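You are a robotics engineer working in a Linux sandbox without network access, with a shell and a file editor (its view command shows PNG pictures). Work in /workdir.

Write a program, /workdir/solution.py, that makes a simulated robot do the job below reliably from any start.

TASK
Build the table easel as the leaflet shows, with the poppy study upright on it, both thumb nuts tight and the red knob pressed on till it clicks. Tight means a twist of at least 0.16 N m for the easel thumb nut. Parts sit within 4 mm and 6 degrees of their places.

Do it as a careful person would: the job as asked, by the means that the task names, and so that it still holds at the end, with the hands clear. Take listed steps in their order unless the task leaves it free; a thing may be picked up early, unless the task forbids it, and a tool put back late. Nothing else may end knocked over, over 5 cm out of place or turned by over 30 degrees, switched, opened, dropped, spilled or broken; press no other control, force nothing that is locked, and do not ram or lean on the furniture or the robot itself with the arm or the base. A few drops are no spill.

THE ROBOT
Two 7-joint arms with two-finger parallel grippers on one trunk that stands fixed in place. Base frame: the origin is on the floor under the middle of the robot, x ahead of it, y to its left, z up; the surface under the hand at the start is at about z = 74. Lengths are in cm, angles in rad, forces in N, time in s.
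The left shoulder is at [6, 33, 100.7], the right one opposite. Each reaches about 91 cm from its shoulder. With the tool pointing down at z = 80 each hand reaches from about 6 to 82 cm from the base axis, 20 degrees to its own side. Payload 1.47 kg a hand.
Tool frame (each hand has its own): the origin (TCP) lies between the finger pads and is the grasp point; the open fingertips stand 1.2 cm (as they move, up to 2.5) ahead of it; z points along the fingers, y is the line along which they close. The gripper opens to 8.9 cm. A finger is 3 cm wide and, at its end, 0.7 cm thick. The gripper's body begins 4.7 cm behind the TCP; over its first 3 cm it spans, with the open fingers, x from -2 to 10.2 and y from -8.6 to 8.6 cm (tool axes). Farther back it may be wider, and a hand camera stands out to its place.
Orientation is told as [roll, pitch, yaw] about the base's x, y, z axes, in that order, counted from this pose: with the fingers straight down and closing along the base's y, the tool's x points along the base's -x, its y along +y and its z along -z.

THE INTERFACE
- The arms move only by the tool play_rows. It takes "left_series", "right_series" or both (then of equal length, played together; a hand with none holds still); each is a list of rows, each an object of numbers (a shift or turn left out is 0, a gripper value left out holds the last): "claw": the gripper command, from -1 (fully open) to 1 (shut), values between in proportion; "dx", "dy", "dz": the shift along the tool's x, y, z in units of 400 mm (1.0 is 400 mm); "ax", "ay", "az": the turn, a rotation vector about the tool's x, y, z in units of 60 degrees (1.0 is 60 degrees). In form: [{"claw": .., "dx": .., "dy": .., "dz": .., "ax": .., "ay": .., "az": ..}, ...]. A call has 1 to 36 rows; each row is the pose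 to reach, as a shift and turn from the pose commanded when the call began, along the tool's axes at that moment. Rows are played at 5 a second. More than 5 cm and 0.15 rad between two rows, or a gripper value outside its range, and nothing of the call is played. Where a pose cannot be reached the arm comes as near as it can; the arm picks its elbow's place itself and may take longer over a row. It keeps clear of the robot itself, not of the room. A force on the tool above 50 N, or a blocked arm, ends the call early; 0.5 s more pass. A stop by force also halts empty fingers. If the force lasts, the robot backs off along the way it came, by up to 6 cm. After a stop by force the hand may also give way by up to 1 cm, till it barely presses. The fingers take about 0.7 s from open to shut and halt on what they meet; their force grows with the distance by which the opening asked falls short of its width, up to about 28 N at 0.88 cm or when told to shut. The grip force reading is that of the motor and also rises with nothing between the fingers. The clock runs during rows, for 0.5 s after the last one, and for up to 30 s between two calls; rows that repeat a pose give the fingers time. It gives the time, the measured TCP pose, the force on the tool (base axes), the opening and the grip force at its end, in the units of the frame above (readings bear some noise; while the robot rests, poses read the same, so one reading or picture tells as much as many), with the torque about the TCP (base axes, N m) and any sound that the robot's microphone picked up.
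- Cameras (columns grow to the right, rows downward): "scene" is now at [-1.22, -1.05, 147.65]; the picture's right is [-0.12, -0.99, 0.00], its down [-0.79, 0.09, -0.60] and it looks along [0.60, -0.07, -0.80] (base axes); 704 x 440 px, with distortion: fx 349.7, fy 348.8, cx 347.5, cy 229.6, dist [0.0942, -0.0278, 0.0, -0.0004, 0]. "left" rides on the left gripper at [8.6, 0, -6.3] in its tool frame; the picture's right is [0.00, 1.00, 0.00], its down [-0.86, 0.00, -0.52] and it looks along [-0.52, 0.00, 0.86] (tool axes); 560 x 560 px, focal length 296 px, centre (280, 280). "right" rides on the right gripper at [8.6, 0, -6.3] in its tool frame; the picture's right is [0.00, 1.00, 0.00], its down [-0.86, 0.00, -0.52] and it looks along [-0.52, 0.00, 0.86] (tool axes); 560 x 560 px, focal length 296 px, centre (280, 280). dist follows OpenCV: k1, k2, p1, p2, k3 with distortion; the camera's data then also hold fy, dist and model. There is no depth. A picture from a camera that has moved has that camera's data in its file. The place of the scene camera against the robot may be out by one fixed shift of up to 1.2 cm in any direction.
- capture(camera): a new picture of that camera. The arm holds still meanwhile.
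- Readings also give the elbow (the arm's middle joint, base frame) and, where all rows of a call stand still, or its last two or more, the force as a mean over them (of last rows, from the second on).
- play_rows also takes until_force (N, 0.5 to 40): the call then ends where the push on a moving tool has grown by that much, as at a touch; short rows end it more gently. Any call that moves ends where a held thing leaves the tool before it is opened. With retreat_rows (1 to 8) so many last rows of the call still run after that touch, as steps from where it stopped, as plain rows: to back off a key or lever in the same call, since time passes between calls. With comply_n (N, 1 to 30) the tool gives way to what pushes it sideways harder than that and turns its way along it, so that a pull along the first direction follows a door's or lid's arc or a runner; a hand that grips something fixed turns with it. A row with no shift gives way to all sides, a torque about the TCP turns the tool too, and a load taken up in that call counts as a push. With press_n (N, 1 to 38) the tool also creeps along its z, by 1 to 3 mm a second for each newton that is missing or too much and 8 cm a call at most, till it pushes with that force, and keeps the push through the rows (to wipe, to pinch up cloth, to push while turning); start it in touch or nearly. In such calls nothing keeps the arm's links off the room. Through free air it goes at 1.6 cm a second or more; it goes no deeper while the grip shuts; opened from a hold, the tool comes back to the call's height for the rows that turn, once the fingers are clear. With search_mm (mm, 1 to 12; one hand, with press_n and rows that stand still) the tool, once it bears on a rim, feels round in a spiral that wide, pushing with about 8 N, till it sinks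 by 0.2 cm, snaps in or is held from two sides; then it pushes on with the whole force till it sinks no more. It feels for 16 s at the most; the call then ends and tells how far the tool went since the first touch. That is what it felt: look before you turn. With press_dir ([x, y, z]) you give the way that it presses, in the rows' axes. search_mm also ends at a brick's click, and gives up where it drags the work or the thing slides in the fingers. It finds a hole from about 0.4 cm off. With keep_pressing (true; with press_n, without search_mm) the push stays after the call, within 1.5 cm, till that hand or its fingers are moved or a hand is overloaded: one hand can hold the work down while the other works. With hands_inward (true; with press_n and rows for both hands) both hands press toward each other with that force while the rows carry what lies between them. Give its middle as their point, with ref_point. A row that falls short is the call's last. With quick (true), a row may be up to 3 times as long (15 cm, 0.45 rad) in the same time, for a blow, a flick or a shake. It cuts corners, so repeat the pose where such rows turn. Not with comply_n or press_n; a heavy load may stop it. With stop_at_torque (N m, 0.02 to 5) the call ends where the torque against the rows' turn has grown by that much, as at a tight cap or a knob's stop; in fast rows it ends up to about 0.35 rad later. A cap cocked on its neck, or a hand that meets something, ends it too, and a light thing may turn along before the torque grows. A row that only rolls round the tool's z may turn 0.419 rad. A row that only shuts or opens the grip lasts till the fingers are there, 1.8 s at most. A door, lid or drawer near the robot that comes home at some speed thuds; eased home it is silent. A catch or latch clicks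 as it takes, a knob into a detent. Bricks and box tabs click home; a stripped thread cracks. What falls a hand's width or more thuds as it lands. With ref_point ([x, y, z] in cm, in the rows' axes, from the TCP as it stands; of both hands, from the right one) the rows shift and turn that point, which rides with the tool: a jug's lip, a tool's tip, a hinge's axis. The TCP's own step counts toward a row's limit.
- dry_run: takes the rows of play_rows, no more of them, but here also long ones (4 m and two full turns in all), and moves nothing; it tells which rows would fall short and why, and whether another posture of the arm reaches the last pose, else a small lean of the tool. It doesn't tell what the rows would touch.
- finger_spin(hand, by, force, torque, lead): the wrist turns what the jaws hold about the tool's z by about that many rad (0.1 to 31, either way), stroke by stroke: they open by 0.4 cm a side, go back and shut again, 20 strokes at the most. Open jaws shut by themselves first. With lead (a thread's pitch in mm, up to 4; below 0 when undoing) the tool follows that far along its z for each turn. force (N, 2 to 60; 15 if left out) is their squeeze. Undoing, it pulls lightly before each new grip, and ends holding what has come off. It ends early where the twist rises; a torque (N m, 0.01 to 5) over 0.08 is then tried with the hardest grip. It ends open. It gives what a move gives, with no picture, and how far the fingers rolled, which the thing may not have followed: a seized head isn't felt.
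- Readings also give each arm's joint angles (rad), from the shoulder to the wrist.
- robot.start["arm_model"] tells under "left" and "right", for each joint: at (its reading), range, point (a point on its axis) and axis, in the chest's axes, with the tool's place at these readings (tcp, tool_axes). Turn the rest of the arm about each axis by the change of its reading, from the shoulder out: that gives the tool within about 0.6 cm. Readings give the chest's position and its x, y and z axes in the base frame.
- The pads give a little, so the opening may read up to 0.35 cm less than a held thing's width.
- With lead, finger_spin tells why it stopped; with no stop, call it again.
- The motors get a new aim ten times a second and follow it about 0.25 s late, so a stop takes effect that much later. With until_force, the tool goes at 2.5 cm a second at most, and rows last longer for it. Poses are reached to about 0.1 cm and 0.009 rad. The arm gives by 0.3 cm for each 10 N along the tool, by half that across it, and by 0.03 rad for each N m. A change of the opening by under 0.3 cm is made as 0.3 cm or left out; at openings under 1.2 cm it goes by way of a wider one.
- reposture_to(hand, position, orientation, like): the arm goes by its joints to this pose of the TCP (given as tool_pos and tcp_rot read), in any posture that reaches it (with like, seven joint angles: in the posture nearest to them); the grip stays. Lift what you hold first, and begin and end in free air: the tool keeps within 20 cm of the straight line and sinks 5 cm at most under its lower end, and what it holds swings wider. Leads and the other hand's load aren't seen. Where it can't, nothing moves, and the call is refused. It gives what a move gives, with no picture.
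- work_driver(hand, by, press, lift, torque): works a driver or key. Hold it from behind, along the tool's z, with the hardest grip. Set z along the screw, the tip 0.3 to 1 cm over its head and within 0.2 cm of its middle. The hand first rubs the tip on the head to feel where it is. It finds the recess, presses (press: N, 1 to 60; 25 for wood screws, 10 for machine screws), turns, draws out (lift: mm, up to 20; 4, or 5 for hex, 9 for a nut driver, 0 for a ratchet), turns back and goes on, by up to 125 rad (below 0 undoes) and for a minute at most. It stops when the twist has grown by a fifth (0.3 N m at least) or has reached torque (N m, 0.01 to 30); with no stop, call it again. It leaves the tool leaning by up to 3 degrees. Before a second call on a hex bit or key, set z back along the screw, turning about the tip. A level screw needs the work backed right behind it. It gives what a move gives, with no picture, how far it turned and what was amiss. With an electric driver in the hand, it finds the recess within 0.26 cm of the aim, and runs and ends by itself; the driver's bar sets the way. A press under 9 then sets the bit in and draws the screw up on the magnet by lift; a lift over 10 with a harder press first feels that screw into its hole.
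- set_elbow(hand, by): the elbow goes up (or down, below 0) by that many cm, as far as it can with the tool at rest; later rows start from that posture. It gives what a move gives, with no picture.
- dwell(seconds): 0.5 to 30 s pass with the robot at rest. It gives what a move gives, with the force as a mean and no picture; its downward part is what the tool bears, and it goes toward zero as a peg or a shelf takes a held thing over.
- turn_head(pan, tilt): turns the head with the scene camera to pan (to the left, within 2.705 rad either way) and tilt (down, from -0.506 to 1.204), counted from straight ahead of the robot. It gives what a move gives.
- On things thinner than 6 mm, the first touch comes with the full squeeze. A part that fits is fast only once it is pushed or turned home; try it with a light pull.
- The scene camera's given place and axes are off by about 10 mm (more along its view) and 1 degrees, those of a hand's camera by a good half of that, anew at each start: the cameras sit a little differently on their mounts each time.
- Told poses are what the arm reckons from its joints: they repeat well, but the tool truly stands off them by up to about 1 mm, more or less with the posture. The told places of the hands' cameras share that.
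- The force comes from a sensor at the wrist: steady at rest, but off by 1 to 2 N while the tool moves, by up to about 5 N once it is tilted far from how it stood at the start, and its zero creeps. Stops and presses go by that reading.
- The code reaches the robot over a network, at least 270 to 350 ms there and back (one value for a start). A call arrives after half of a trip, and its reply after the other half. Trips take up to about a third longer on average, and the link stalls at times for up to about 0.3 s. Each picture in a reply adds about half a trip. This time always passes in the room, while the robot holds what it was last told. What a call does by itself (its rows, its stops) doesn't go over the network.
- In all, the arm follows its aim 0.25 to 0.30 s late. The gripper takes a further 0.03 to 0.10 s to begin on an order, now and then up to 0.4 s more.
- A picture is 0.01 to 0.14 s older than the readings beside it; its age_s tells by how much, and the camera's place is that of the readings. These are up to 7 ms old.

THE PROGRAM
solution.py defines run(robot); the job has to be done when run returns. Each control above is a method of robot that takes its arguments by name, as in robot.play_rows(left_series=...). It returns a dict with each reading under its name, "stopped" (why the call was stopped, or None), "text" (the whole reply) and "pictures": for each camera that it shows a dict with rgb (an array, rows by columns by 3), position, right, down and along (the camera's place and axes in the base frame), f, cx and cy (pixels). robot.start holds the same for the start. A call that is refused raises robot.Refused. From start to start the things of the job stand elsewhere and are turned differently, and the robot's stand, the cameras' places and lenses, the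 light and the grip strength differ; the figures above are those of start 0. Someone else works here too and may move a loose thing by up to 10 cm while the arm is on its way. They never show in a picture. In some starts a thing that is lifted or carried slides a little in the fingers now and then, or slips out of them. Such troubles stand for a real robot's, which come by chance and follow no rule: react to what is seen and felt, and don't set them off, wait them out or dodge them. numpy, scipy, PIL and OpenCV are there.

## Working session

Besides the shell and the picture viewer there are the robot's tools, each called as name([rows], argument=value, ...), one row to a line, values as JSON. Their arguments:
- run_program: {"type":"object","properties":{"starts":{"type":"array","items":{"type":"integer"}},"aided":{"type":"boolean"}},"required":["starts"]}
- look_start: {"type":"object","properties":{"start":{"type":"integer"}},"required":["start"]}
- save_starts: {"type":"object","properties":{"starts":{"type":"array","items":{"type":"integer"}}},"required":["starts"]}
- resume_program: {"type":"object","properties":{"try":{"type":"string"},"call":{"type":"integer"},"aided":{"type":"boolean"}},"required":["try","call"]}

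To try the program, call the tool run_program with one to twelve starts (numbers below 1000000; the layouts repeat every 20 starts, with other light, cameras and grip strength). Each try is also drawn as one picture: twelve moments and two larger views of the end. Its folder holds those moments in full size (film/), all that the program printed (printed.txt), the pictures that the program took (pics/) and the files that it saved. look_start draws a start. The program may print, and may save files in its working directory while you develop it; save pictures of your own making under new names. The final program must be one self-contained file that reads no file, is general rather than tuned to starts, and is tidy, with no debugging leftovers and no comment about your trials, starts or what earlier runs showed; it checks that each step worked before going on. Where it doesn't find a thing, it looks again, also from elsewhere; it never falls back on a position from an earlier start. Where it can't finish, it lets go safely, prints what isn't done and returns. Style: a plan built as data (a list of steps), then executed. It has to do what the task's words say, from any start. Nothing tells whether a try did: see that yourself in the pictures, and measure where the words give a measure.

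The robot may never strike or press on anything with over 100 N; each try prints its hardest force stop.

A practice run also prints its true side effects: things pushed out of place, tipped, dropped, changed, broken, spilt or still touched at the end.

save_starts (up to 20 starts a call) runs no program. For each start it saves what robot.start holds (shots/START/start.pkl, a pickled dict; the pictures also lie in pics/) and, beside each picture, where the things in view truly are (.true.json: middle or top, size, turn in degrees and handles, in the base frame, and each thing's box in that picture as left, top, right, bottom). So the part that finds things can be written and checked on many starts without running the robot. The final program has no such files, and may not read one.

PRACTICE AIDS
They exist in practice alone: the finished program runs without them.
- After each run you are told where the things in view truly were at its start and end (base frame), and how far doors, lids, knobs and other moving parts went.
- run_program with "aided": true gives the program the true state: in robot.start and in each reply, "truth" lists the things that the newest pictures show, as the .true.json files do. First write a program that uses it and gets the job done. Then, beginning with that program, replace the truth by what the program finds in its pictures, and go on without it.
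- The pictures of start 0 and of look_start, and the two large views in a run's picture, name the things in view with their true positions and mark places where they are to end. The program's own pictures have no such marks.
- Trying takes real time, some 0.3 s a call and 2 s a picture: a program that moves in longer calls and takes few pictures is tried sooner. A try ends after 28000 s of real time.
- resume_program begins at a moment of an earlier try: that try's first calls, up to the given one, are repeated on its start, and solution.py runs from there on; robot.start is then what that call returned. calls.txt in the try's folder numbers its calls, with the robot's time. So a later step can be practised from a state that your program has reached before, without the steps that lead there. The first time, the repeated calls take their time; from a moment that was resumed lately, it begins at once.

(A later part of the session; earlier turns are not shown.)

```bash
cd /workdir && cat src/h_motion.py; cat src/c_hand.py
```

```text
# ---------------------------------------------------------------------------- planning moves

@dataclass(eq=False)
class Stance:
    """How an arm meets a part: the tool's pose there, and its pose and posture on the approach."""
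    arm: Arm
    grip: Grip
    T: np.ndarray
    hover: np.ndarray
    q: np.ndarray
    cost: float
    tag: int = 0

    def sweep(self):
        """The room that the arm takes from the approach to the part."""
        linkage, way = self.arm.linkage, self.hover[:3, 3] - self.T[:3, 3]
        q = np.vstack([self.q, linkage.follow(self.q[None], self.T[None])[0]])
        hand = hand_boxes(self.grip.width + 2 * self.grip.play)
        return linkage.links(q) + hand.at(along(self.T, way, np.linspace(0, 1, 4)))


def seconds(q, other):
    """About how long an arm takes between two postures."""
    return abs(q - other).max(-1) / 0.75


class Mover:
    """Plans and makes the arms' moves through free air."""

    def __init__(self, robot, scene):
        self.scene = scene
        self.arms = [Arm(robot, "left"), Arm(robot, "right")]
        self.trunk = Boxes.of(((-12, -50, 60), (15, 50, 76)), ((-10, -9, 60), (6, 9, 160)), *(
            arm.linkage.shoulder + [(-8, -8, -27), (8, 8, 8)] for arm in self.arms))
        self.random = np.random.default_rng(1)

    def other(self, arm):
        return self.arms[arm is self.arms[0]]

    def obstacles(self, arm):
        return self.scene.room() + self.scene.boxes([arm.load])

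    def postures(self, arm, tools, obstacles, way=None):
        """The easiest clear posture for each tool pose, and its cost: infinite if there is none.
        With a way, the posture is that for the pose shifted by it, and must lead back."""
        best, costs = np.zeros((len(tools), 7)), np.full(len(tools), np.inf)
        if not len(tools):
            return best, costs
        linkage = arm.linkage
        index, q = linkage.solve(tools)
        cost = np.zeros(len(index))
        for share in (0, 0.5, 1) if len(index) and way is not None else [0] * bool(len(index)):
            if share:
                q, reached = linkage.follow(q, along(tools[index], way, [share])[:, 0], 5)
                cost[~reached] = np.inf
            room = linkage.gaps(q, obstacles)
            cost += np.where(room > 1, 0.05 * (3 - room), np.inf)
            cost += linkage.strain(q)[0] / (1 if way is None else 3)
        cost += 0.08 * seconds(q, arm.joints)
        for k in np.argsort(-cost):
            best[index[k]], costs[index[k]] = q[k], cost[k]
        return best, costs

    def stances(self, wishes, parts, way, things):
        """Stances for the wishes (arm, grip) on a part at any of its poses, coming from way and
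        clear of the things' boxes. Each is tagged with the index of its pose."""
        room = self.scene.room() + self.trunk
        shares = np.linspace(0, 1, int(np.linalg.norm(way) / 2.5) + 2)
        clear = {}
        for grip in {grip: None for _, grip in wishes}:
            hand = hand_boxes(grip.width + 2 * grip.play) + hand_boxes(grip.width)[:4]
            tools = np.reshape(parts, (-1, 4, 4)) @ grip.T
            tags = np.flatnonzero((tools[:, 2, 2] < 0.05) & (hand.gaps(tools, room, 0.2) > 0.05))
            gaps = hand.gaps(along(tools[tags], way, shares), things, 1.3).reshape(-1, len(shares))
            clear[grip] = [(tag, tools[tag], grip.cost + 1.5 * max(0.7 - gap.min(), 0))
                           for tag, gap in zip(tags, gaps) if gap.min() > 0.08 and gap[-1] > 0.6]
        found = []
        for arm in self.arms:
            options = [(grip, *entry) for who, grip in wishes if who is arm for entry in clear[grip]]
            q, costs = self.postures(arm, np.array([o[2] for o in options]),
                                     self.scene.room() + things, way)
            found += [Stance(arm, grip, T, pose(way) @ T, q[k], cost + costs[k], tag)
                      for k, (grip, tag, T, cost) in enumerate(options) if costs[k] < np.inf]
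        return sorted(found, key=lambda stance: stance.cost)

    def gaps(self, arm, q, obstacles):
        """Tool poses for the postures, and the least gap between arm and obstacles in each."""
        tools = arm.linkage.forward(q)[0]
        return tools, np.minimum(arm.hand().gaps(tools, obstacles + self.trunk, 3.5),
                                 arm.linkage.gaps(q, obstacles, 3.5))

    def passable(self, arm, a, b, obstacles):
        """Whether the joints can go straight from one posture to another. The gap to the
        obstacles may be small near the ends and must be wide between them."""
        tools, gaps = self.gaps(arm, np.linspace(a, b, int(abs(b - a).max() / 0.05) + 3), obstacles)
        gone = np.r_[0, np.cumsum(np.linalg.norm(np.diff(tools[:, :3, 3], axis=0), axis=1))]
        needed = np.minimum(gaps[0] + 0.15 * gone, gaps[-1] + 0.15 * (gone[-1] - gone))
        return (gaps > np.minimum(needed - np.clip(needed / 2, 0.05, 0.4), 3.2)).all()

    def raised(self, arm, q):
        """The posture, and the same with the hand higher up or drawn in."""
        T = arm.linkage.forward(q[None])[0][0]
        inward = unit((arm.linkage.shoulder - T[:3, 3]) * (1, 1, 0))
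        ways = [7 * Z, 15 * Z + 4 * inward, 24 * Z + 12 * inward, 4 * Z - 12 * T[:3, 2],
                8 * Z + 12 * inward, -5 * T[:3, 2]]
        goals = np.array([pose(way) @ T for way in ways])
        others, reached = arm.linkage.follow(np.tile(q, (len(goals), 1)), goals, 10)
        return np.vstack([q, others[reached]])

    def route(self, arm, q, obstacles):
        """The quickest clear list of postures that leads to q, or None."""
        linkage, random, n = arm.linkage, self.random, 90
        starts, ends = self.raised(arm, arm.joints), self.raised(arm, q)
        share = np.clip(random.uniform(-0.2, 1.2, (n, 1)) + random.normal(0, 0.3, (n, 7)), 0, 1)
        mixed = (1 - share) * random.choice(starts, n) + share * random.choice(ends, n)
        mixed[:, 1] -= random.uniform(0, 0.7, n)
        mixed[:, 0] += random.normal(0, 0.2, n)
        nodes = np.vstack([starts[1:], ends[1:], np.clip(mixed, linkage.low, linkage.high)])
        nodes = np.vstack([arm.joints, q, nodes[self.gaps(arm, nodes, obstacles)[1] > 2.5]])
        costs = 1.2 + seconds(nodes[:, None], nodes) + 0.05 * abs(nodes[:, None] - nodes).sum(2)
        passable = functools.cache(lambda a, b: self.passable(arm, nodes[a], nodes[b], obstacles))
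        for _ in range(400):
            lengths, onward = dijkstra(costs, indices=1, return_predecessors=True)
            if lengths[0] == np.inf:
                break
            route = [0]
            while route[-1] != 1:
                route.append(onward[route[-1]])
            closed = next((leg for leg in zip(route, route[1:]) if not passable(*leg)), None)
            if closed is None:
                return nodes[route[1:]]
            costs[closed] = costs[closed[::-1]] = np.inf
        return None

    def go(self, arm, goal, q):
        """Swings the arm to a pose and posture; tells whether there was a clear way."""
        route = self.route(arm, q, self.obstacles(arm) + self.other(arm).boxes())
        for stop in [] if route is None else route:
            arm.swing(stop, goal if np.array_equal(stop, q) else None)
        return route is not None

    def travel(self, arm, goal, q, needed=None, opening=WIDE_OPEN):
        """Takes the tool to the goal in posture q. The other arm makes way unless it is engaged;
        needed is further room that it must not take up. An empty hand travels wide open, or with
        the given opening where it would not fit otherwise."""
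        other = self.other(arm)
        self.withdraw(arm)
        if not arm.load and hand_boxes(WIDE_OPEN).at(goal).touch(self.obstacles(arm), 1.2):
            arm.set_fingers(min(opening, arm.opening))
        else:
            self.spread(arm)
        needed = arm.linkage.links(q[None]) + arm.hand().at(goal) + (needed or Boxes())
        if (needed.touch(other.boxes(), 2.5) and not other.engaged) or not self.go(arm, goal, q):
            if not other.engaged:
                self.retire(other)
            if not self.go(arm, goal, q):
                raise NoWay(f"there is no clear way for the {arm.side} arm")
        self.spread(arm)

    def attempt_travel(self, arm, goal, q):
        """Travels if there is a way, and tells whether there was."""
        try:
            self.travel(arm, goal, q)
            return True
        except NoWay as trouble:
            LOG("no way:", trouble)
            return False

    def spread(self, arm):
        """Opens an empty hand wide, out of its camera's way, where there is room."""
        obstacles = self.obstacles(arm) + self.other(arm).boxes()
        if not arm.load and not hand_boxes(WIDE_OPEN).at(arm.tool).touch(obstacles, 0.8):
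            arm.set_fingers(WIDE_OPEN)

    def retire(self, arm, first_try=True):
        """Takes an arm out of the way, to its own side; the other goes first if it bars the way."""
        self.withdraw(arm)
        spot = pose((32, np.sign(arm.linkage.shoulder[1]) * 44, 108), DOWN)
        if np.linalg.norm(spot[:3, 3] - arm.tool[:3, 3]) < 3:
            return
        tools = np.array([spot @ turn(Z, k * PI / 6) for k in range(12)])
        q, costs = self.postures(arm, tools, self.obstacles(arm) + self.other(arm).boxes())
        best = np.argmin(costs + 0.3 * seconds(q, arm.joints))
        if costs[best] < np.inf and self.go(arm, tools[best], q[best]):
            return
        if not first_try or self.other(arm).engaged:
            raise NoWay(f"the {arm.side} arm cannot make way")
        self.retire(self.other(arm), False)
        self.withdraw(arm, 2.5)
        self.retire(arm, False)

    def withdraw(self, arm, wanted=0.5):
        """Backs the hand out in a straight line, if it stands close to anything."""
        obstacles = self.obstacles(arm) + self.other(arm).boxes()
        now = arm.hand().at(arm.tool).clearance(obstacles).min()
        if now >= wanted:
            return
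        back, inward = -arm.tool[:3, 2], unit((arm.linkage.shoulder - arm.tool[:3, 3]) * (1, 1, 0))
        lengths, options = np.arange(1.0, 21.0), []
        for rank, way in enumerate(unit([back, Z, back + Z, back + 0.5 * inward, Z + inward, inward])):
            tools = along(arm.tool, way, lengths)
            q, reached = arm.linkage.follow(np.tile(arm.joints, (len(tools), 1)), tools, 8)
            gaps, links = arm.hand().gaps(tools, obstacles), arm.linkage.gaps(q, obstacles)
            worst = np.minimum.accumulate(np.where(reached, np.minimum(gaps, links), -9))
            merit = np.minimum(gaps, 2.2) + 8 * np.minimum(worst - min(now, 0.25), 0)
            options += zip(merit - 0.03 * lengths - 0.1 * rank, tools)
        arm.move(max(options, key=lambda option: option[0])[1], step=2.5)

    def crossed(self, arm, q, taken):
        """For each posture, whether the taken room lies between it and the arm's own side."""
        outward = -np.sign(arm.linkage.shoulder[1] * arm.linkage.axes[0, 2])
        swung = (q[:, None] - np.outer([0.15, 0.3, 0.5], [outward, 0.3, 0, 0, 0, 0, 0])).reshape(-1, 7)
        return self.gaps(arm, swung, taken)[1].reshape(-1, 3).min(1) < 2.5

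    def viewpoint(self, arm, point, taken, flaw, reach=(15, 25), heights=(0.25, 1.15)):
        """A tool pose and posture from which the arm's camera sees a point, with the arm clear of
        the taken room. flaw(tool) rates what the picture would lack."""
        n, random = 800, self.random
        bearing, height = random.uniform(-PI, PI, n), random.uniform(*heights, n)
        out = np.column_stack([np.cos(bearing) * np.cos(height), np.sin(bearing) * np.cos(height),
                               np.sin(height)])
        sight = unit(random.normal(size=(n, 3)) * 0.12 - out)
        right = unit(np.cross(random.normal(size=(n, 3)) * 0.8 - Z, sight))
        cameras = np.tile(SAME, (n, 1, 1))
        cameras[:, :3] = np.stack([right, np.cross(sight, right), sight,
                                   point + out * random.uniform(*reach, (n, 1))], 2)
        tools = np.vstack([[arm.tool], cameras @ inv(CAMERA)])
        obstacles = self.obstacles(arm) + taken
        clear = (arm.hand().gaps(tools, obstacles + self.trunk, 2.5) > 2.2) & (tools[:, 2, 2] < 0.1)
        here = clear[0] and not arm.linkage.links(arm.joints[None]).touch(obstacles, 1.5)
        tools = tools[1:][clear[1:]][:250]
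        q, costs = self.postures(arm, tools, obstacles + taken.grown(1.5))
        costs += 0.3 + 0.05 * seconds(q, arm.joints) + 3 * self.crossed(arm, q, taken)
        options = [(costs[k] + flaw(tools[k]), tools[k], q[k])
                   for k in np.argsort(costs)[:30] if costs[k] < np.inf]
        options += [(flaw(arm.tool), arm.tool, None)] * bool(here)
        LOG("viewpoints", len(tools), len(options), np.sort([o[0] for o in options])[:3])
        return [option[1:] for option in sorted(options, key=lambda option: option[0])]

    def take_viewpoint(self, arm, *arguments, **options):
        """Goes to the best viewpoint that there is a way to; tells whether there was any."""
        return any(q is None or self.attempt_travel(arm, tool, q)
                   for tool, q in self.viewpoint(arm, *arguments, **options)[:6])


# ---------------------------------------------------------------------------- the gripper

DOWN = np.diag([-1.0, 1.0, -1.0])
CAMERA = shift(8.62, 0, -6.28) @ turn(Y, -0.5439) @ turn(Z, PI / 2)
WIDE_OPEN = 8.9
TIP_CORNER = 1.35
DRIFT = (0.08, 0.003)    # how far a tool truly stands off its told pose, in cm and rad


def finger_reach(opening):
    """How far the fingertips stand ahead of the TCP; they swing on 5.5 cm links."""
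    return np.sqrt(5.5 ** 2 - (opening / 2 - 0.904) ** 2) - 2.954


def hand_boxes(opening):
    """The gripper in its tool frame: fingertips, pads, knuckles, body, and last the camera."""
    tip, pad = finger_reach(opening), opening / 2
    fingers = [((-wide, side * pad, tip - root), (wide, side * (pad + thick), tip - end))
               for wide, thick, root, end in ((TIP_CORNER, 0.65, 0.3, 0), (1.6, 0.65, 1.3, 0.3),
                                              (1.6, 1.25, 3.7, 1.3), (1.3, 2.2, 5.0, 3.7))
               for side in (-1, 1)]
    links = 6 + 0.3 * opening
    return Boxes.of(*fingers, ((-1.3, -links, -9.5), (1.3, -pad, tip - 5)),
                    ((-1.3, pad, -9.5), (1.3, links, tip - 5)),
                    ((-2.1, -4, -7.7), (2.1, 4, -4.7)), ((-3.8, -5, -15), (3.8, 5, -7.7)),
                    ((-5.8, -3, -11.7), (-3.3, 3, -8)), ((-4.2, -4.2, -29), (4.2, 4.2, -15)),
                    ((3.5, -0.7, -12.5), (6.5, 0.7, -9.3)), ((6.5, -0.7, -10.5), (8.5, 0.7, -7.8)),
                    ((7.5, -1.5, -9.4), (11.0, 1.5, -5.8)))
```

```bash
cd /workdir && cat src/e_arm.py
```

```text
# ---------------------------------------------------------------------------- the arms

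class Trouble(Exception):
    """A step did not go as planned."""


class NoWay(Trouble):
    """No move could be planned."""


class Impasse(Exception):
    """A step went wrong in such a way that another attempt could do harm."""


class Linkage:
    """The kinematics of one arm, for many postures at once."""
    WRISTS = ((0.0, 1.3), (1.5, 1.0), (-1.5, 1.0), (0.0, -0.7))
    NATURAL = np.array([0.0, 0.0, 0.5, 0.0, 0.12, 0.0, 0.0])
    MARGIN = np.array([0.4, 0.4, 0.4, 0.7, 0.4, 0.4, 0.4])
    LEVER = 25.0

    def __init__(self, start, side):
        model = start["arm_model"][side]
        chest = pose(start["chest position"], Rotation.from_matrix(
            np.transpose(start["chest axes"])).as_matrix())
        self.zero = np.array(model["at"], float)
        self.points = moved(chest, model["point"])
        self.axes = unit(model["axis"]) @ chest[:3, :3].T
        self.tool = chest @ pose(model["tcp"], Rotation.from_matrix(
            np.transpose(model["tool_axes"])).as_matrix())
        self.shoulder = self.points[0]
        self.low, self.high = np.transpose(model["range"]) + [[0.1], [-0.1]]
        self.low[3], self.high[3] = 0.45, 3.0
        self.screws = np.zeros((7, 4, 4))
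        self.screws[:, :3, :3] = np.cross(np.eye(3), self.axes[:, None])
        self.screws[:, :3, 3] = np.cross(self.points, self.axes)

    def forward(self, q):
        """Tool poses, and each joint's point and axis."""
        angle = (q - self.zero)[..., None, None]
        steps = (np.eye(4) + np.sin(angle) * self.screws
                 + (1 - np.cos(angle)) * (self.screws @ self.screws))
        for k in range(1, 7):
            steps[:, k] = steps[:, k - 1] @ steps[:, k]
        turned = steps[..., :3, :3]
        return (steps[:, 6] @ self.tool, (turned @ self.points[..., None])[..., 0]
                + steps[..., :3, 3], (turned @ self.axes[..., None])[..., 0])

    def strain(self, q):
        """How awkward the postures are, and the slope of that."""
        over = np.maximum(q - self.high + self.MARGIN, 0) + np.minimum(q - self.low - 0.4, 0)
        flat = np.maximum(0.45 - abs(q[:, 5]), 0)
        slope = 2 * self.NATURAL * q + 8 * over
        slope[:, 5] -= 8 * flat * np.sign(q[:, 5])
        return (self.NATURAL * q ** 2 + 4 * over ** 2).sum(1) + 4 * flat ** 2, slope

    def follow(self, q, goals, rounds=8, relax=0.0):
        """Postures near q that reach the goals, and whether they do."""
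        for k in range(rounds + 1):
            T, points, axes = self.forward(q)
            error = np.hstack([(goals[:, :3, 3] - T[:, :3, 3]) / self.LEVER, Rotation.from_matrix(
                goals[:, :3, :3] @ T[:, :3, :3].transpose(0, 2, 1)).as_rotvec()])
            if k == rounds:
                return q, np.linalg.norm(error, axis=1) < 0.004
            J = np.concatenate([np.cross(axes, T[:, None, :3, 3] - points) / self.LEVER, axes], 2)
            drift = -relax * self.strain(q)[1] * (k < rounds - 4)
            error -= (drift[:, None] @ J)[:, 0]
            step = drift + (J @ np.linalg.solve(J.transpose(0, 2, 1) @ J + 5e-4 * np.eye(6),
                                                error[..., None]))[..., 0]
            q = q + step / np.maximum(abs(step).max(1, keepdims=True) / 0.45, 1)
            if relax and k < rounds // 3:
                q[:, 6] = wrapped(q[:, 6])
                q[:, :6] = np.clip(q[:, :6], self.low[:6], self.high[:6])
            else:
                q = np.clip(q, self.low, self.high)

    def solve(self, goals):
        """Easy postures for the goals: the goals' indices and the postures."""
        wrist = goals[:, :3, 3] - 22 * goals[:, :3, 2] - self.shoulder
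        index = np.repeat(np.flatnonzero(np.linalg.norm(wrist, axis=1) < 74), len(self.WRISTS))
        q = np.tile([0, 0.1, 0, 1.5, 0, 0, 0], (len(index), 1))
        if not len(index):
            return index, q
        q[:, 0] = np.arctan2(wrist[index, 1], wrist[index, 0]) * np.sign(self.axes[0, 2])
        q[:, 4:6] = np.tile(self.WRISTS, (len(index) // len(self.WRISTS), 1))
        T, _, axes = self.forward(q)
        now, wanted = T[:, :3, 0], goals[index, :3, 0]
        q[:, 6] = np.arctan2((np.cross(now, wanted) * axes[:, 6]).sum(1), (now * wanted).sum(1))
        q, reached = self.follow(q, goals[index], 30, relax=0.15)
        return index[reached], q[reached]

    def gaps(self, q, obstacles, enough=3.0):
        """The least gap between the links and the obstacles in each posture."""
        return self.links(q).clearance(obstacles, enough).reshape(-1, 4).min(1)

    def links(self, q):
        """Four boxes for each posture: upper arm, two parts of the forearm, wrist."""
        T, p, axes = self.forward(q)
        back = T[:, :3, 2]
        elbow_end = p[:, 3] + 0.45 * (p[:, 4] - p[:, 3])
        a = np.stack([p[:, 1], p[:, 3], elbow_end, p[:, 5]], 1)
        b = np.stack([p[:, 3], elbow_end, p[:, 5], T[:, :3, 3] - 24.7 * back], 1)
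        along = unit(b - a)
        across = unit(np.cross(axes[:, [3, 3, 3, 5]], along))
        half = np.zeros(a.shape) + [[6.5, 8.5, 6.0], [6.0, 8.5, 5.0], [5.0, 5.5, 3.5], [4.6, 6.0, 4.2]]
        half[..., 2] += np.linalg.norm(b - a, axis=2) / 2
        return Boxes((a + b) / 2, np.stack([across, np.cross(along, across), along], 3), half)


class Arm:
    """One arm with its gripper and camera."""

    def __init__(self, robot, side):
        self.robot, self.side = robot, side
        self.linkage = Linkage(robot.start, side)
        self.load, self.grip = None, None
        self.engaged = False    # whether it has brought its load to the easel and must stay there
        self.read(robot.start)
        self.aim = self.tool
        told = robot.start["pictures"][side]
        axes = Rotation.from_matrix(np.transpose([told[key] for key in ("right", "down", "along")]))
        self.mount = Guess(inv(self.tool) @ pose(told["position"], axes.as_matrix()),
                           cm=(0.45, 0.45, 0.9), rad=0.01)

    def read(self, reply):
        self.reply = reply
        value = {key.removeprefix(self.side + "_"): v for key, v in reply.items()}
        self.tool = pose(value["tool_pos"],
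                         Rotation.from_euler("xyz", value["tcp_rot"]).as_matrix() @ DOWN)
        self.chain = [self.tool]
        self.joints = np.array(value["joint angles"], float)
        self.opening = float(value["opening"])
        self.force = np.array(value["contact_force"], float)

    def command(self, name, **arguments):
        """Makes a call; tells whether it was taken."""
        try:
            self.read(getattr(self.robot, name)(**arguments))
        except self.robot.Refused as refusal:
            LOG("refused", name, refusal)
            return False
        LOG("  ", self.side, name, self.reply["stopped"], "force", self.force, "opening", self.opening)
        if self.load and "left the tool" in (self.reply["stopped"] or ""):
            self.aim = self.tool
            raise Trouble(f"the {self.load.kind.name} slipped out of the fingers")
        return True

    def play(self, poses, opening=None, **options):
        """Plays the poses as rows; tells whether the last one was reached."""
        for first in range(0, len(poses), 36):
            rows = []
            for T in poses[first:first + 36]:
                twist = to_twist(inv(self.aim) @ T) / np.repeat([40, PI / 3], 3)
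                rows.append(dict(zip(("dx", "dy", "dz", "ax", "ay", "az"), map(float, twist))))
                if opening is not None:
                    rows[-1]["claw"] = float(np.clip(1 - 2 * opening / WIDE_OPEN, -1, 1))
            if not self.command("play_rows", **{f"{self.side}_series": rows}, **options):
                raise Trouble(f"a move of the {self.side} arm was refused")
            distance, angle = gap(T, self.tool)
            self.aim = self.tool if self.reply["stopped"] or distance > 0.17 or angle > 0.015 else T
            if self.reply["stopped"] or distance > 0.6 or angle > 0.04:
                return False
        return True

    def path(self, *goals, step=3.5, start=None):
        poses = [self.aim if start is None else start]
        for goal in goals:
            distance, angle = gap(poses[-1], goal)
            n = int(max(distance / step, angle / 0.11)) + 1
            poses += between(poses[-1], goal, np.arange(1, n + 1) / n)
        return poses[1:]

    def move(self, *goals, step=3.5, opening=None, **options):
        return self.play(self.path(*goals, step=step), opening, **options)

    def press(self, way, force, **options):
        """Lets the tool creep along a way till it presses with a force."""
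        self.play([self.aim], press_n=force, press_dir=(way @ self.aim[:3, :3]).tolist(), **options)
        self.aim = self.tool

    def set_fingers(self, opening):
        if abs(opening - self.opening) > 0.25:
            self.play([self.aim], opening)

    def swing(self, q, goal=None):
        """Goes straight by the joints to a posture. A swing that is refused is made in two
        halves, or as rows if it is short."""
        tools = self.linkage.forward(np.linspace(self.joints, q, 9))[0]
        goal = tools[-1] if goal is None else goal
        angles = Rotation.from_matrix(goal[:3, :3] @ DOWN).as_euler("xyz")
        if self.command("reposture_to", hand=self.side, position=goal[:3, 3].tolist(),
                        orientation=angles.tolist(), like=q.tolist()):
            self.aim = goal
        elif abs(q - self.joints).max() > 0.45:
            self.swing((self.joints + q) / 2)
            self.swing(q, goal)
        else:
            self.move(*tools[2:-1:2], goal)
        if self.reply["stopped"] or gap(goal, self.tool)[0] > 1.0:
            self.aim = self.tool
            raise Trouble(f"the {self.side} arm was stopped on its way")

    def holds(self):
        """Whether the fingers are still as far apart as their load is wide."""
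        return self.opening > self.grip.width - 0.5

    def hand(self, opening=None):
        """The gripper and what it holds, in the tool frame."""
        boxes = hand_boxes(self.opening if opening is None else opening)
        if self.load:
            boxes += self.load.shape.hull.at(self.load.local)
        return boxes

    def boxes(self):
        return self.linkage.links(self.joints[None]) + self.hand().at(self.tool)

    def capture(self, other):
        """A picture. The other arm may stand in it."""
        picture = self.robot.capture(camera=self.side)["pictures"][self.side]
        self.chain = [self.tool, Guess(SAME, *DRIFT)]
        robot = hand_boxes(self.opening)[:-3].grown(0.1).at(self.tool)
        robot += other.linkage.links(other.joints[None])
        robot += hand_boxes(other.opening).grown(0.15).at(other.tool)
        return View(picture, self.chain + [self.mount], robot)
```

```bash
cd /workdir && cat rp.py x3.py x1.py | head -90; grep -nE "^ *(24[5-9]|25[0-9]|26[0-5]) " runs/019_start40/dbg.txt | grep -E "reposture|play_rows|viewp" | cut -c1-200
```

```text
"""replay helpers: rebuilds views from a run's log"""
from dev import *
VERB=[1]
def LOG(*a):
    if VERB[0]: print(*[np.round(x,3).tolist() if isinstance(x,(float,np.ndarray,np.floating)) else x for x in a])
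def SHOW(*a): return ''
exec(compile(source(),'all.py','exec')); open('all.py','w').write(source())
class Replay:
    class Refused(Exception): pass
    def __init__(s,d):
        s.d=d if d.startswith('runs') else 'runs/'+d; s.o=log(s.d); s.start=s.o[0][3]; s.L={e[0]:e for e in s.o}
        if 'left' not in s.start.get('pictures',{}): s.start['pictures']={k:dict(position=[0,0,0],right=X,down=Y,along=Z) for k in('left','right')}
        s.b=Builder(s)
        for a in s.b.arms:
            if gap(a.mount.T,CAMERA)[0]>5: a.mount.T=a.mount.nominal=a.mount.home=CAMERA
    def state(s,name):
        st=pickle.load(open(f'{s.d}/state_{name}.pkl','rb')); b=s.b; sc=b.scene
        for t,(c,g,o,seat) in zip(sc.things,st['things']):
            t.carrier=sc.base if c=='base' else None; t.offset=o; t.seat=seat
            if g is not None: t.guess=Guess(g[1]); t.guess.T=g[0]
        sc.top,sc.bare,sc.near_edge,b.site=st['top'],st['bare'],st['edge'],st['site']
        b.built={k:sc.things[i] for k,i in st['built'].items()}
        for a,T in zip(b.arms,st['mounts']): a.mount.T=T if abs(T[:3,3]).max()>5 else a.mount.nominal@T
        s.at(st['call']); return b
    def at(s,n):
        e=[e for e in s.o if e[0]<=n and isinstance(e[3],dict) and 'left_tool_pos' in e[3]][-1]
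        for a in s.b.arms: a.read(e[3]); a.aim=a.tool
    def capture(s,camera): return {'pictures':{camera:picture(s.d,s.L[s.n])}}
    def view(s,n):
        s.at(n); s.n=n; arm=s.b.arms[s.L[n][2]['camera']=='right']; v=arm.capture(s.b.other(arm)); v.call=n; v.side=arm.side; return v
    def captures(s,a=0,b=1e9): return [e[0] for e in s.o if e[1]=='capture' and a<=e[0]<=b]
from rp import *
import sys
r=Replay(sys.argv[1]); caps=r.captures(int(sys.argv[2]))[:int(sys.argv[3])]; print(caps)
tile([cv2.imread(r.L[c][3]['file']) for c in caps],'v/s.png',1700,caps)
from rp import *
import sys
def overlay(b,thing,views,name):
    ims=[]
    for s in b.scene.sightings(thing,views):
        if len(s)<10: continue
        s.match(1.8); px=s.linearise([])[0]; sc=2.5
        im=cv2.resize(np.ascontiguousarray(s.view.rgb[...,::-1]),None,fx=sc,fy=sc,interpolation=cv2.INTER_CUBIC)
        for p,m,t in zip(px,s.miss,s.trust): cv2.circle(im,tuple(np.round(((p+.5)*sc-.5)*16).astype(int)),16,(0,255,0) if abs(m)<1.2 and t>.3 else (0,0,255),-1,cv2.LINE_AA,4)
        lo=(np.maximum(px.min(0)-20,0)*sc).astype(int); hi=((px.max(0)+20)*sc).astype(int); im=im[lo[1]:hi[1],lo[0]:hi[0]]
        k=min(1,400/max(im.shape[:2])); ims.append(cv2.resize(im,None,fx=k,fy=k,interpolation=cv2.INTER_AREA))
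    return ims[:4]
if __name__=='__main__':
  ims=[]
  for run,state,name,a,n in (('016_start32','stock','ledge',26,5),('016_start31','left_pin','ledge',258,5)):
    r=Replay(run); b=r.state(state); views=[r.view(c) for c in r.captures(a)[:n]]
    th=b.scene.every(name)[0]; th.guess=None
    t0=time.time(); out=[]; LOG0=LOG
    globals()['LOG']=lambda *a:None
    import rp; rp.LOG=lambda *a: out.append(a) if a[0]=='     ' else None
    ok=b.scene.find(th,views,True); print(run,ok,round(time.time()-t0,1),len(out))
    for o in sorted(out,key=lambda o:-o[6])[:5]: print('  ',[np.round(x,2).tolist() if not isinstance(x,(str,bool)) else x for x in o[1:]])
    if ok: ims+=overlay(b,th,views,name)
  tile(ims,'v/s.png',1700)
507: 246  426.2 refused reposture_to it found no way there; nothing moved
508: 247  429.4    left reposture_to None force [-1.4  0.5  3.4] opening 0.820
509: 248  432.0    left reposture_to None force [-1.  -0.4  3. ] opening 0.820
510: 249  433.3    left reposture_to None force [-1.5 -0.5  2.8] opening 0.820
511: 249  433.3 viewpoints 114 15 [1.793 1.956 2.027]
512: 250  437.2    right reposture_to None force [ 0.4 -0.5  0.2] opening 8.840
516: 253  440.3    left play_rows None force [-1.3 -0.3  2.8] opening 0.820
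521: 256  444.7    left play_rows None force [-1.3 -0.6  3. ] opening 0.820
523: 257  447.1    left play_rows None force [-1.1 -0.4  3. ] opening 0.820
525: 258  449.2    left play_rows None force [-1.1 -0.5  2.9] opening 0.820
528: 259  450.4    left play_rows None force [-1.1 -0.4  3. ] opening 1.800
529: 260  451.6    left play_rows None force [-0.7 -0.5  2.9] opening 1.800
530: 261  453.4    left play_rows None force [-0.8 -0.4  3.1] opening 8.870
536: 264  457.7    right reposture_to None force [-0.3 -0.1  0.3] opening 8.870
```

```bash
cd /workdir && python3 - <<'E'
from dev import *
ims=[cv2.resize(cv2.imread(f'runs/019_start40/film/{n}.png'),None,fx=1.2,fy=1.2) for n in ('05_227s','06_324s','07_449s','08_632s')]
tile(ims,'v/s.png',1700,['227','324','449','632'])
E
```

```text
(no output)
```

View /workdir/v/s.png

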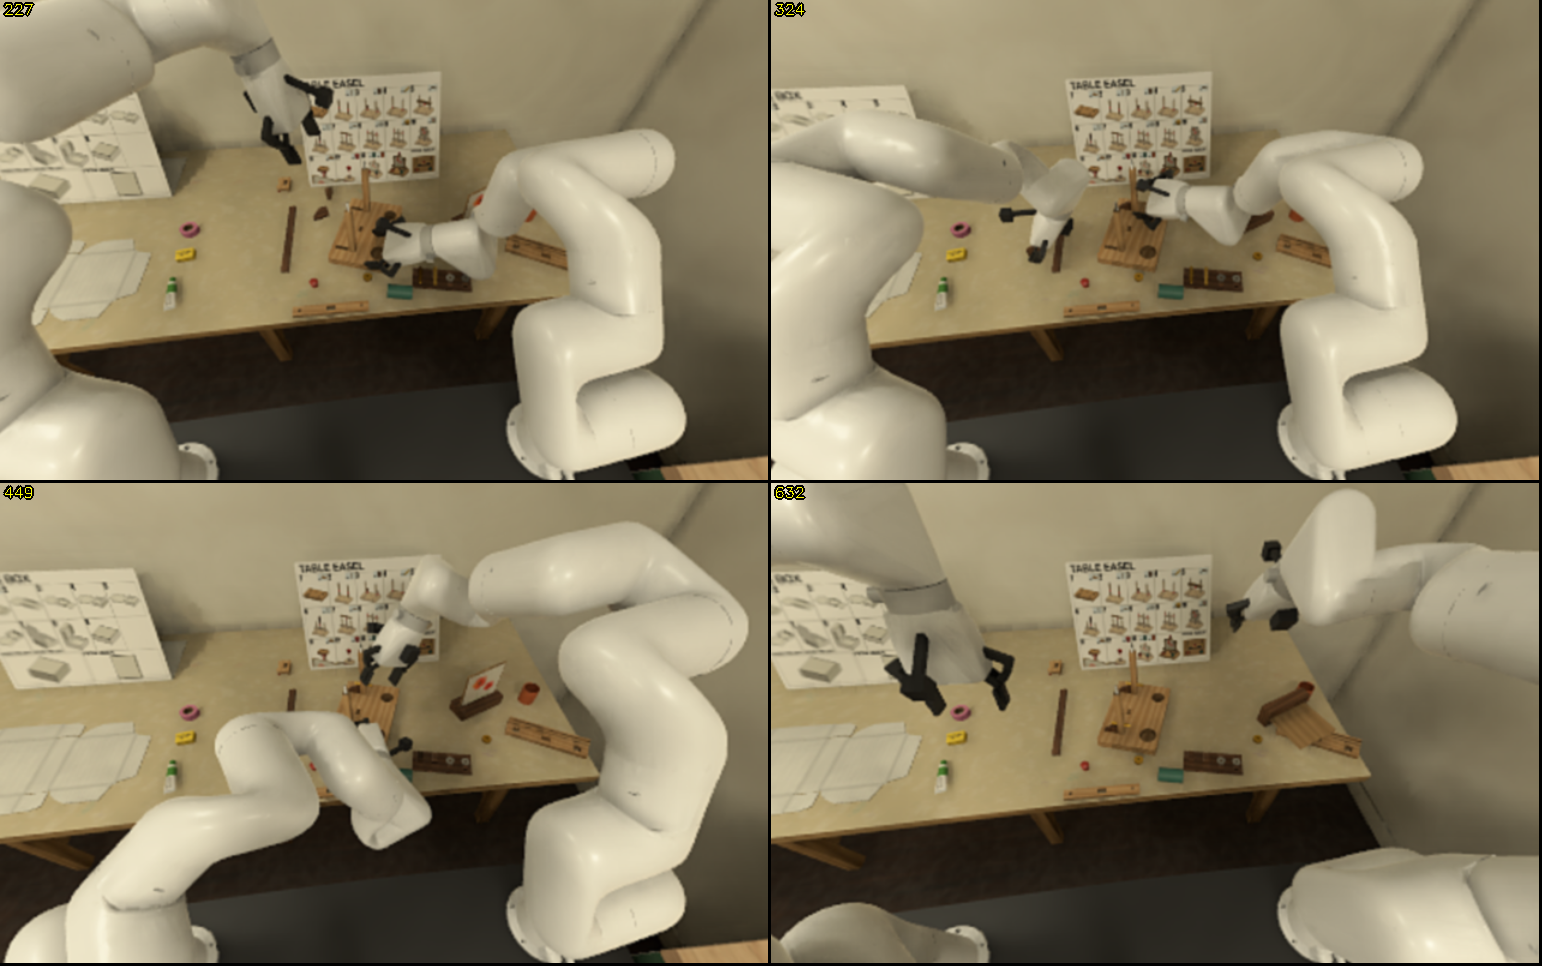

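```bash
cd /workdir && cat > y1.py <<'E'
from rp import *
import rp; rp.VERB[0]=0
rows=[]
for s in range(40,52):
    r=Replay(f'019_start{s}'); prev=r.o[0][3]; tprev=0
    for e in r.o[1:]:
        rep=e[3]
        if not isinstance(rep,dict) or 'left_tool_pos' not in rep: continue
        if e[1]=='reposture_to':
            h=e[2]['hand']; a=np.array(prev[h+'_joint angles']); b=np.array(rep[h+'_joint angles']); like=np.array(e[2]['like'])
            rows.append((s,e[0],abs(a-b).max(),abs(like-b).max(),rep['time_s']-prev['time_s'],rep['text'][:150], rep['stopped']))
        prev=rep
pickle.dump(rows,open('v/rep.pkl','wb'))
print(len(rows)); 
for x in rows:
    if x[0]==40 and x[1] in(264,250): print(x)
print(r.o[5][:3], len(r.o[5]))
E
python3 y1.py; cat logger.py
```

```text
1284
(40, 250, np.float64(1.62), np.float64(0.008889118218951594), 3.8999999999999773, 'time_s: 437.2\nleft_tool_pos: [48.4, -8.32, 81.04]\nleft_tcp_rot: [-1.215, -0.164, 1.663]\nleft_contact_force: [-1.2, -0.4, 2.8]\nleft_torque: [-0.06, 0.3', None)
(40, 264, np.float64(1.232), np.float64(0.05287904923343484), 4.300000000000011, 'time_s: 457.7\nleft_tool_pos: [46.68, -2.95, 82.45]\nleft_tcp_rot: [-1.215, -0.162, 1.663]\nleft_contact_force: [-1.0, -0.5, 3.4]\nleft_torque: [-0.06, 0.', None)
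(5, 'reposture_to', {'hand': 'left', 'position': [55.83532519422539, 14.0, 106.18173723298534], 'orientation': [0.0, 0.54, -3.1415926535897927], 'like': [0.42523661297693227, -0.16031696264492482, 0.0012874438257628683, 2.132910639087353, -0.33690527209378557, 0.6976469956672693, 0.6338320791856968]}) 4
import pickle, time, os
class Logged:
    """development only: records every call"""
    def __init__(s, robot):
        s.r = robot; s.start = robot.start; s.Refused = robot.Refused; s.n = 0; s.t = robot.start.get("time_s", 0); s.t0 = time.time()
        s.last = robot.start; s.f = open("log.pkl", "wb"); s.put("start", {}, robot.start)
    def put(s, name, k, o):
        if isinstance(o, dict):
            o = dict(o); o["pictures"] = {c: {a: b for a, b in p.items() if a != "rgb"} for c, p in (o.get("pictures") or {}).items()}
        pickle.dump((s.n, name, k, o), s.f); s.f.flush()
    def __getattr__(s, name):
        f = getattr(s.r, name)
        def g(**k):
            s.n += 1
            try: o = f(**k)
            except s.Refused as e:
                s.put(name, k, str(e)); raise
            s.t = o.get("time_s", s.t); s.put(name, k, o)
            if "left_tool_pos" in o: s.last = o
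            return o
        return g
```

```bash
cd /workdir && cat > y2.py <<'E'
from rp import *
import rp,sys; rp.VERB[0]=0
run,state,n=sys.argv[1],sys.argv[2],int(sys.argv[3])
r=Replay(run); b=r.state(state); r.at(n-1); e=r.L[n]; arm=b.arms[e[2]['hand']=='right']
if '-t' in sys.argv: print(e[3]['text'])
a=arm.joints; q=np.array(e[3][arm.side+'_joint angles']); print(a,q,np.round(e[2]['like'],2))
qs=np.linspace(a,q,13); tools=arm.linkage.forward(qs)[0]
for k,(T,qq) in enumerate(zip(tools,qs)):
    out=[]
    for t in b.scene.known():
        B=t.shape.hull.at(t.T)
        g=min(arm.hand().gaps(T[None],B,30)[0],arm.linkage.gaps(qq[None],B,30)[0])
        out.append((round(float(g),1),t.kind.name))
    line=tools[0][:3,3]+(tools[-1][:3,3]-tools[0][:3,3])*k/12
    print(T[:3,3].round(1),T[:3,2].round(2),round(np.linalg.norm(T[:3,3]-line),1),sorted(out)[:3])
E
python3 y2.py 019_start40 left_pin 264 -t
```

```text
time_s: 457.7
left_tool_pos: [46.68, -2.95, 82.45]
left_tcp_rot: [-1.215, -0.162, 1.663]
left_contact_force: [-1.0, -0.5, 3.4]
left_torque: [-0.06, 0.41, 0.06]
left_opening: 8.87
left_gripper_force: 0.0
left_joint angles: [1.129, 0.934, 0.098, 1.869, 1.454, -1.237, -2.115]
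left_elbow: [16.89, 8.7, 113.91]
right_tool_pos: [48.79, -47.61, 84.67]
right_tcp_rot: [0.002, 0.202, -2.091]
right_contact_force: [-0.3, -0.1, 0.3]
right_torque: [0.02, 0.04, 0.0]
right_opening: 8.87
right_gripper_force: 0.1
right_joint angles: [-0.379, 0.11, -0.023, 2.299, 0.307, 0.731, -1.681]
right_elbow: [13.79, -36.2, 129.31]
chest position: [-0.0, 0.01, 100.69]
chest axes: [[1.0, 0.0, 0.0], [0.0, 1.0, 0.0], [0.0, 0.0, 1.0]]
head pan, tilt: [-0.108, 0.927]
[ 0.194  0.461  0.089  1.658  0.524  1.15  -0.449] [-0.379  0.11  -0.023  2.299  0.307  0.731 -1.681] [-0.43  0.11  0.03  2.3   0.3   0.73 -1.67]
[57.9 -7.9 90.6] [-0.19  0.46 -0.87] 0.0 [(2.2, 'upright'), (3.7, 'upright'), (7.5, 'beaker')]
[ 58.6 -11.6  90. ] [-0.15  0.44 -0.88] 1.5 [(3.7, 'upright'), (7.2, 'upright'), (8.2, 'study')]
[ 59.  -15.3  89.5] [-0.12  0.42 -0.9 ] 2.7 [(6.2, 'upright'), (7.1, 'study'), (8.4, 'beaker')]
[ 59.1 -19.   88.9] [-0.08  0.41 -0.91] 3.6 [(5.0, 'study'), (8.3, 'stand'), (8.6, 'upright')]
[ 58.9 -22.7  88.4] [-0.05  0.38 -0.92] 4.3 [(3.4, 'study'), (7.9, 'stand'), (9.4, 'beaker')]
[ 58.5 -26.2  87.9] [-0.02  0.36 -0.93] 4.7 [(1.5, 'study'), (7.6, 'stand'), (9.8, 'beaker')]
[ 57.8 -29.8  87.4] [ 0.    0.34 -0.94] 4.8 [(-0.4, 'study'), (7.3, 'stand'), (10.1, 'beaker')]
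[ 56.8 -33.1  86.9] [ 0.02  0.31 -0.95] 4.7 [(-1.7, 'study'), (7.0, 'stand'), (9.0, 'pot')]
[ 55.6 -36.4  86.4] [ 0.05  0.28 -0.96] 4.3 [(0.5, 'study'), (6.8, 'stand'), (8.0, 'pot')]
[ 54.2 -39.5  86. ] [ 0.06  0.26 -0.96] 3.6 [(2.8, 'study'), (6.5, 'pot'), (7.0, 'stand')]
[ 52.6 -42.4  85.5] [ 0.08  0.23 -0.97] 2.6 [(5.1, 'study'), (5.5, 'pot'), (7.4, 'stand')]
[ 50.8 -45.1  85.1] [ 0.09  0.2  -0.98] 1.4 [(5.2, 'pot'), (5.4, 'study'), (7.3, 'ledge')]
[ 48.8 -47.7  84.6] [ 0.1   0.17 -0.98] 0.0 [(5.4, 'pot'), (6.5, 'study'), (6.9, 'ledge')]
```

```bash
cd /workdir && cat src/a_math.py | sed -n 75,190p; cat > y3.py <<'E'
from rp import *
r=Replay('019_start40'); b=r.state('left_pin'); r.at(263); arm=b.arms[1]; q=np.array(r.L[264][2]['like'])
ob=b.obstacles(arm)+b.other(arm).boxes()
print(b.gaps(arm,np.linspace(arm.joints,q,20),ob)[1].round(2), b.passable(arm,arm.joints,q,ob))
print(b.route(arm,q,ob))
E
python3 y3.py
```

```text
def yaw_of(T):
    return np.arctan2(T[1, 0], T[0, 0])


def along(T, way, shares):
    """The pose, or each of the poses, shifted by each share of a vector."""
    poses = np.repeat(np.asarray(T)[..., None, :, :], len(shares), -3)
    poses[..., :3, 3] += np.outer(shares, way)
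    return poses


def aligned(T, other, axis):
    """The axes of T, turned just enough to share one of their own directions with the other pose."""
    a, b = T[:3, :3] @ axis, other[:3, :3] @ axis
    return turn(unit(np.cross(a, b)), np.arccos(np.clip(a @ b, -1, 1)))[:3, :3] @ T[:3, :3]


def wrapped(angle):
    return (angle + PI) % (2 * PI) - PI


class Boxes:
    """A set of oriented boxes: middles, axes (as columns) and half sizes."""

    def __init__(self, middle=(), axes=(), half=()):
        self.middle = np.reshape(np.asarray(middle, float), (-1, 3))
        self.axes = np.reshape(np.asarray(axes, float), (-1, 3, 3))
        self.half = np.reshape(np.asarray(half, float), (-1, 3))

    @staticmethod
    def of(*corner_pairs):
        lo, hi = np.array(corner_pairs, float).transpose(1, 0, 2)
        return Boxes((lo + hi) / 2, [np.eye(3)] * len(lo), abs(hi - lo) / 2)

    @staticmethod
    def join(sets):
        sets = [Boxes()] + list(sets)
        return Boxes(*(np.concatenate([getattr(s, k) for s in sets])
                       for k in ("middle", "axes", "half")))

    def __len__(self):
        return len(self.middle)

    def __add__(self, other):
        return Boxes.join([self, other])

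    def __getitem__(self, index):
        return Boxes(self.middle[index], self.axes[index], self.half[index])

    def at(self, T):
        """The boxes carried to one pose, or to each of several poses in turn."""
        T = np.reshape(T, (-1, 1, 4, 4))
        middle = (T[..., :3, :3] @ self.middle[..., None])[..., 0] + T[..., :3, 3]
        return Boxes(middle, T[..., :3, :3] @ self.axes, np.tile(self.half, (len(T), 1)))

    def grown(self, by):
        return Boxes(self.middle, self.axes, np.maximum(self.half + by, 0.01))

    def extent(self):
        return (abs(self.axes) @ self.half[..., None])[..., 0]

    def corners(self):
        signs = np.array(list(itertools.product((-1, 1), repeat=3)))
        return self.middle[:, None] + (self.half[:, None] * signs) @ self.axes.transpose(0, 2, 1)

    def hide(self, points, eye):
        """Which of the points have a box between them and the eye."""
        if not len(self) or not len(points):
            return np.zeros(len(points), bool)
        start = ((eye - self.middle)[:, None] @ self.axes)
        way = (points - eye) @ self.axes
        way = np.where(abs(way) < 1e-9, 1e-9, way)
        a, b = (-self.half[:, None] - start) / way, (self.half[:, None] - start) / way
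        enter, leave = np.minimum(a, b).max(2), np.maximum(a, b).min(2)
        return ((enter < leave) & (enter < 1) & (leave > 0)).any(0)

    def touch(self, others, within=0.0):
        return bool((self.clearance(others, within + 0.1) < within).any())

    def gaps(self, poses, others, enough=3.0):
        """The least gap to the others, with the boxes carried to each of the poses."""
        return self.at(poses).clearance(others, enough).reshape(-1, len(self)).min(1)

    def clearance(self, others, enough=3.0):
        """For each box its gap to the nearest of the others, by separating axes."""
        result = np.full(len(self), float(enough))
        if not len(self) or not len(others):
            return result
        near = np.ones((len(self), len(others)), bool)
        mine, theirs = self.extent() + enough, others.extent()
        for k in range(3):
            near &= (abs(self.middle[:, k, None] - others.middle[:, k])
                     < mine[:, k, None] + theirs[:, k])
        i, j = np.nonzero(near)
        C = self.axes[i].transpose(0, 2, 1) @ others.axes[j]
        t = ((others.middle[j] - self.middle[i])[:, None] @ self.axes[i])[:, 0]
        a, b, A = self.half[i], others.half[j], abs(C)
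        best = np.maximum((abs(t) - a - (A @ b[..., None])[..., 0]).max(1),
                          (abs(t[:, None] @ C)[:, 0] - b - (a[:, None] @ A)[:, 0]).max(1))
        for m, n in itertools.product(range(3), repeat=2):
            m1, m2, n1, n2 = (m + 1) % 3, (m + 2) % 3, (n + 1) % 3, (n + 2) % 3
            apart = (abs(t[:, m2] * C[:, m1, n] - t[:, m1] * C[:, m2, n])
                     - a[:, m1] * A[:, m2, n] - a[:, m2] * A[:, m1, n]
                     - b[:, n1] * A[:, m, n2] - b[:, n2] * A[:, m, n1])
            length = np.sqrt(np.maximum(1 - C[:, m, n] ** 2, 0))
            best = np.maximum(best, np.where(length > 0.05, apart / (length + 1e-9), -np.inf))
        np.minimum.at(result, i, best)
        return result


[2.2  3.18 3.5  3.5  3.5  3.5  3.5  3.5  3.5  3.5  3.5  3.5  3.5  3.5  3.5  3.5  3.5  3.5  3.5  3.5 ] True
[[-0.432  0.107  0.029  2.301  0.295  0.731 -1.671]]
```

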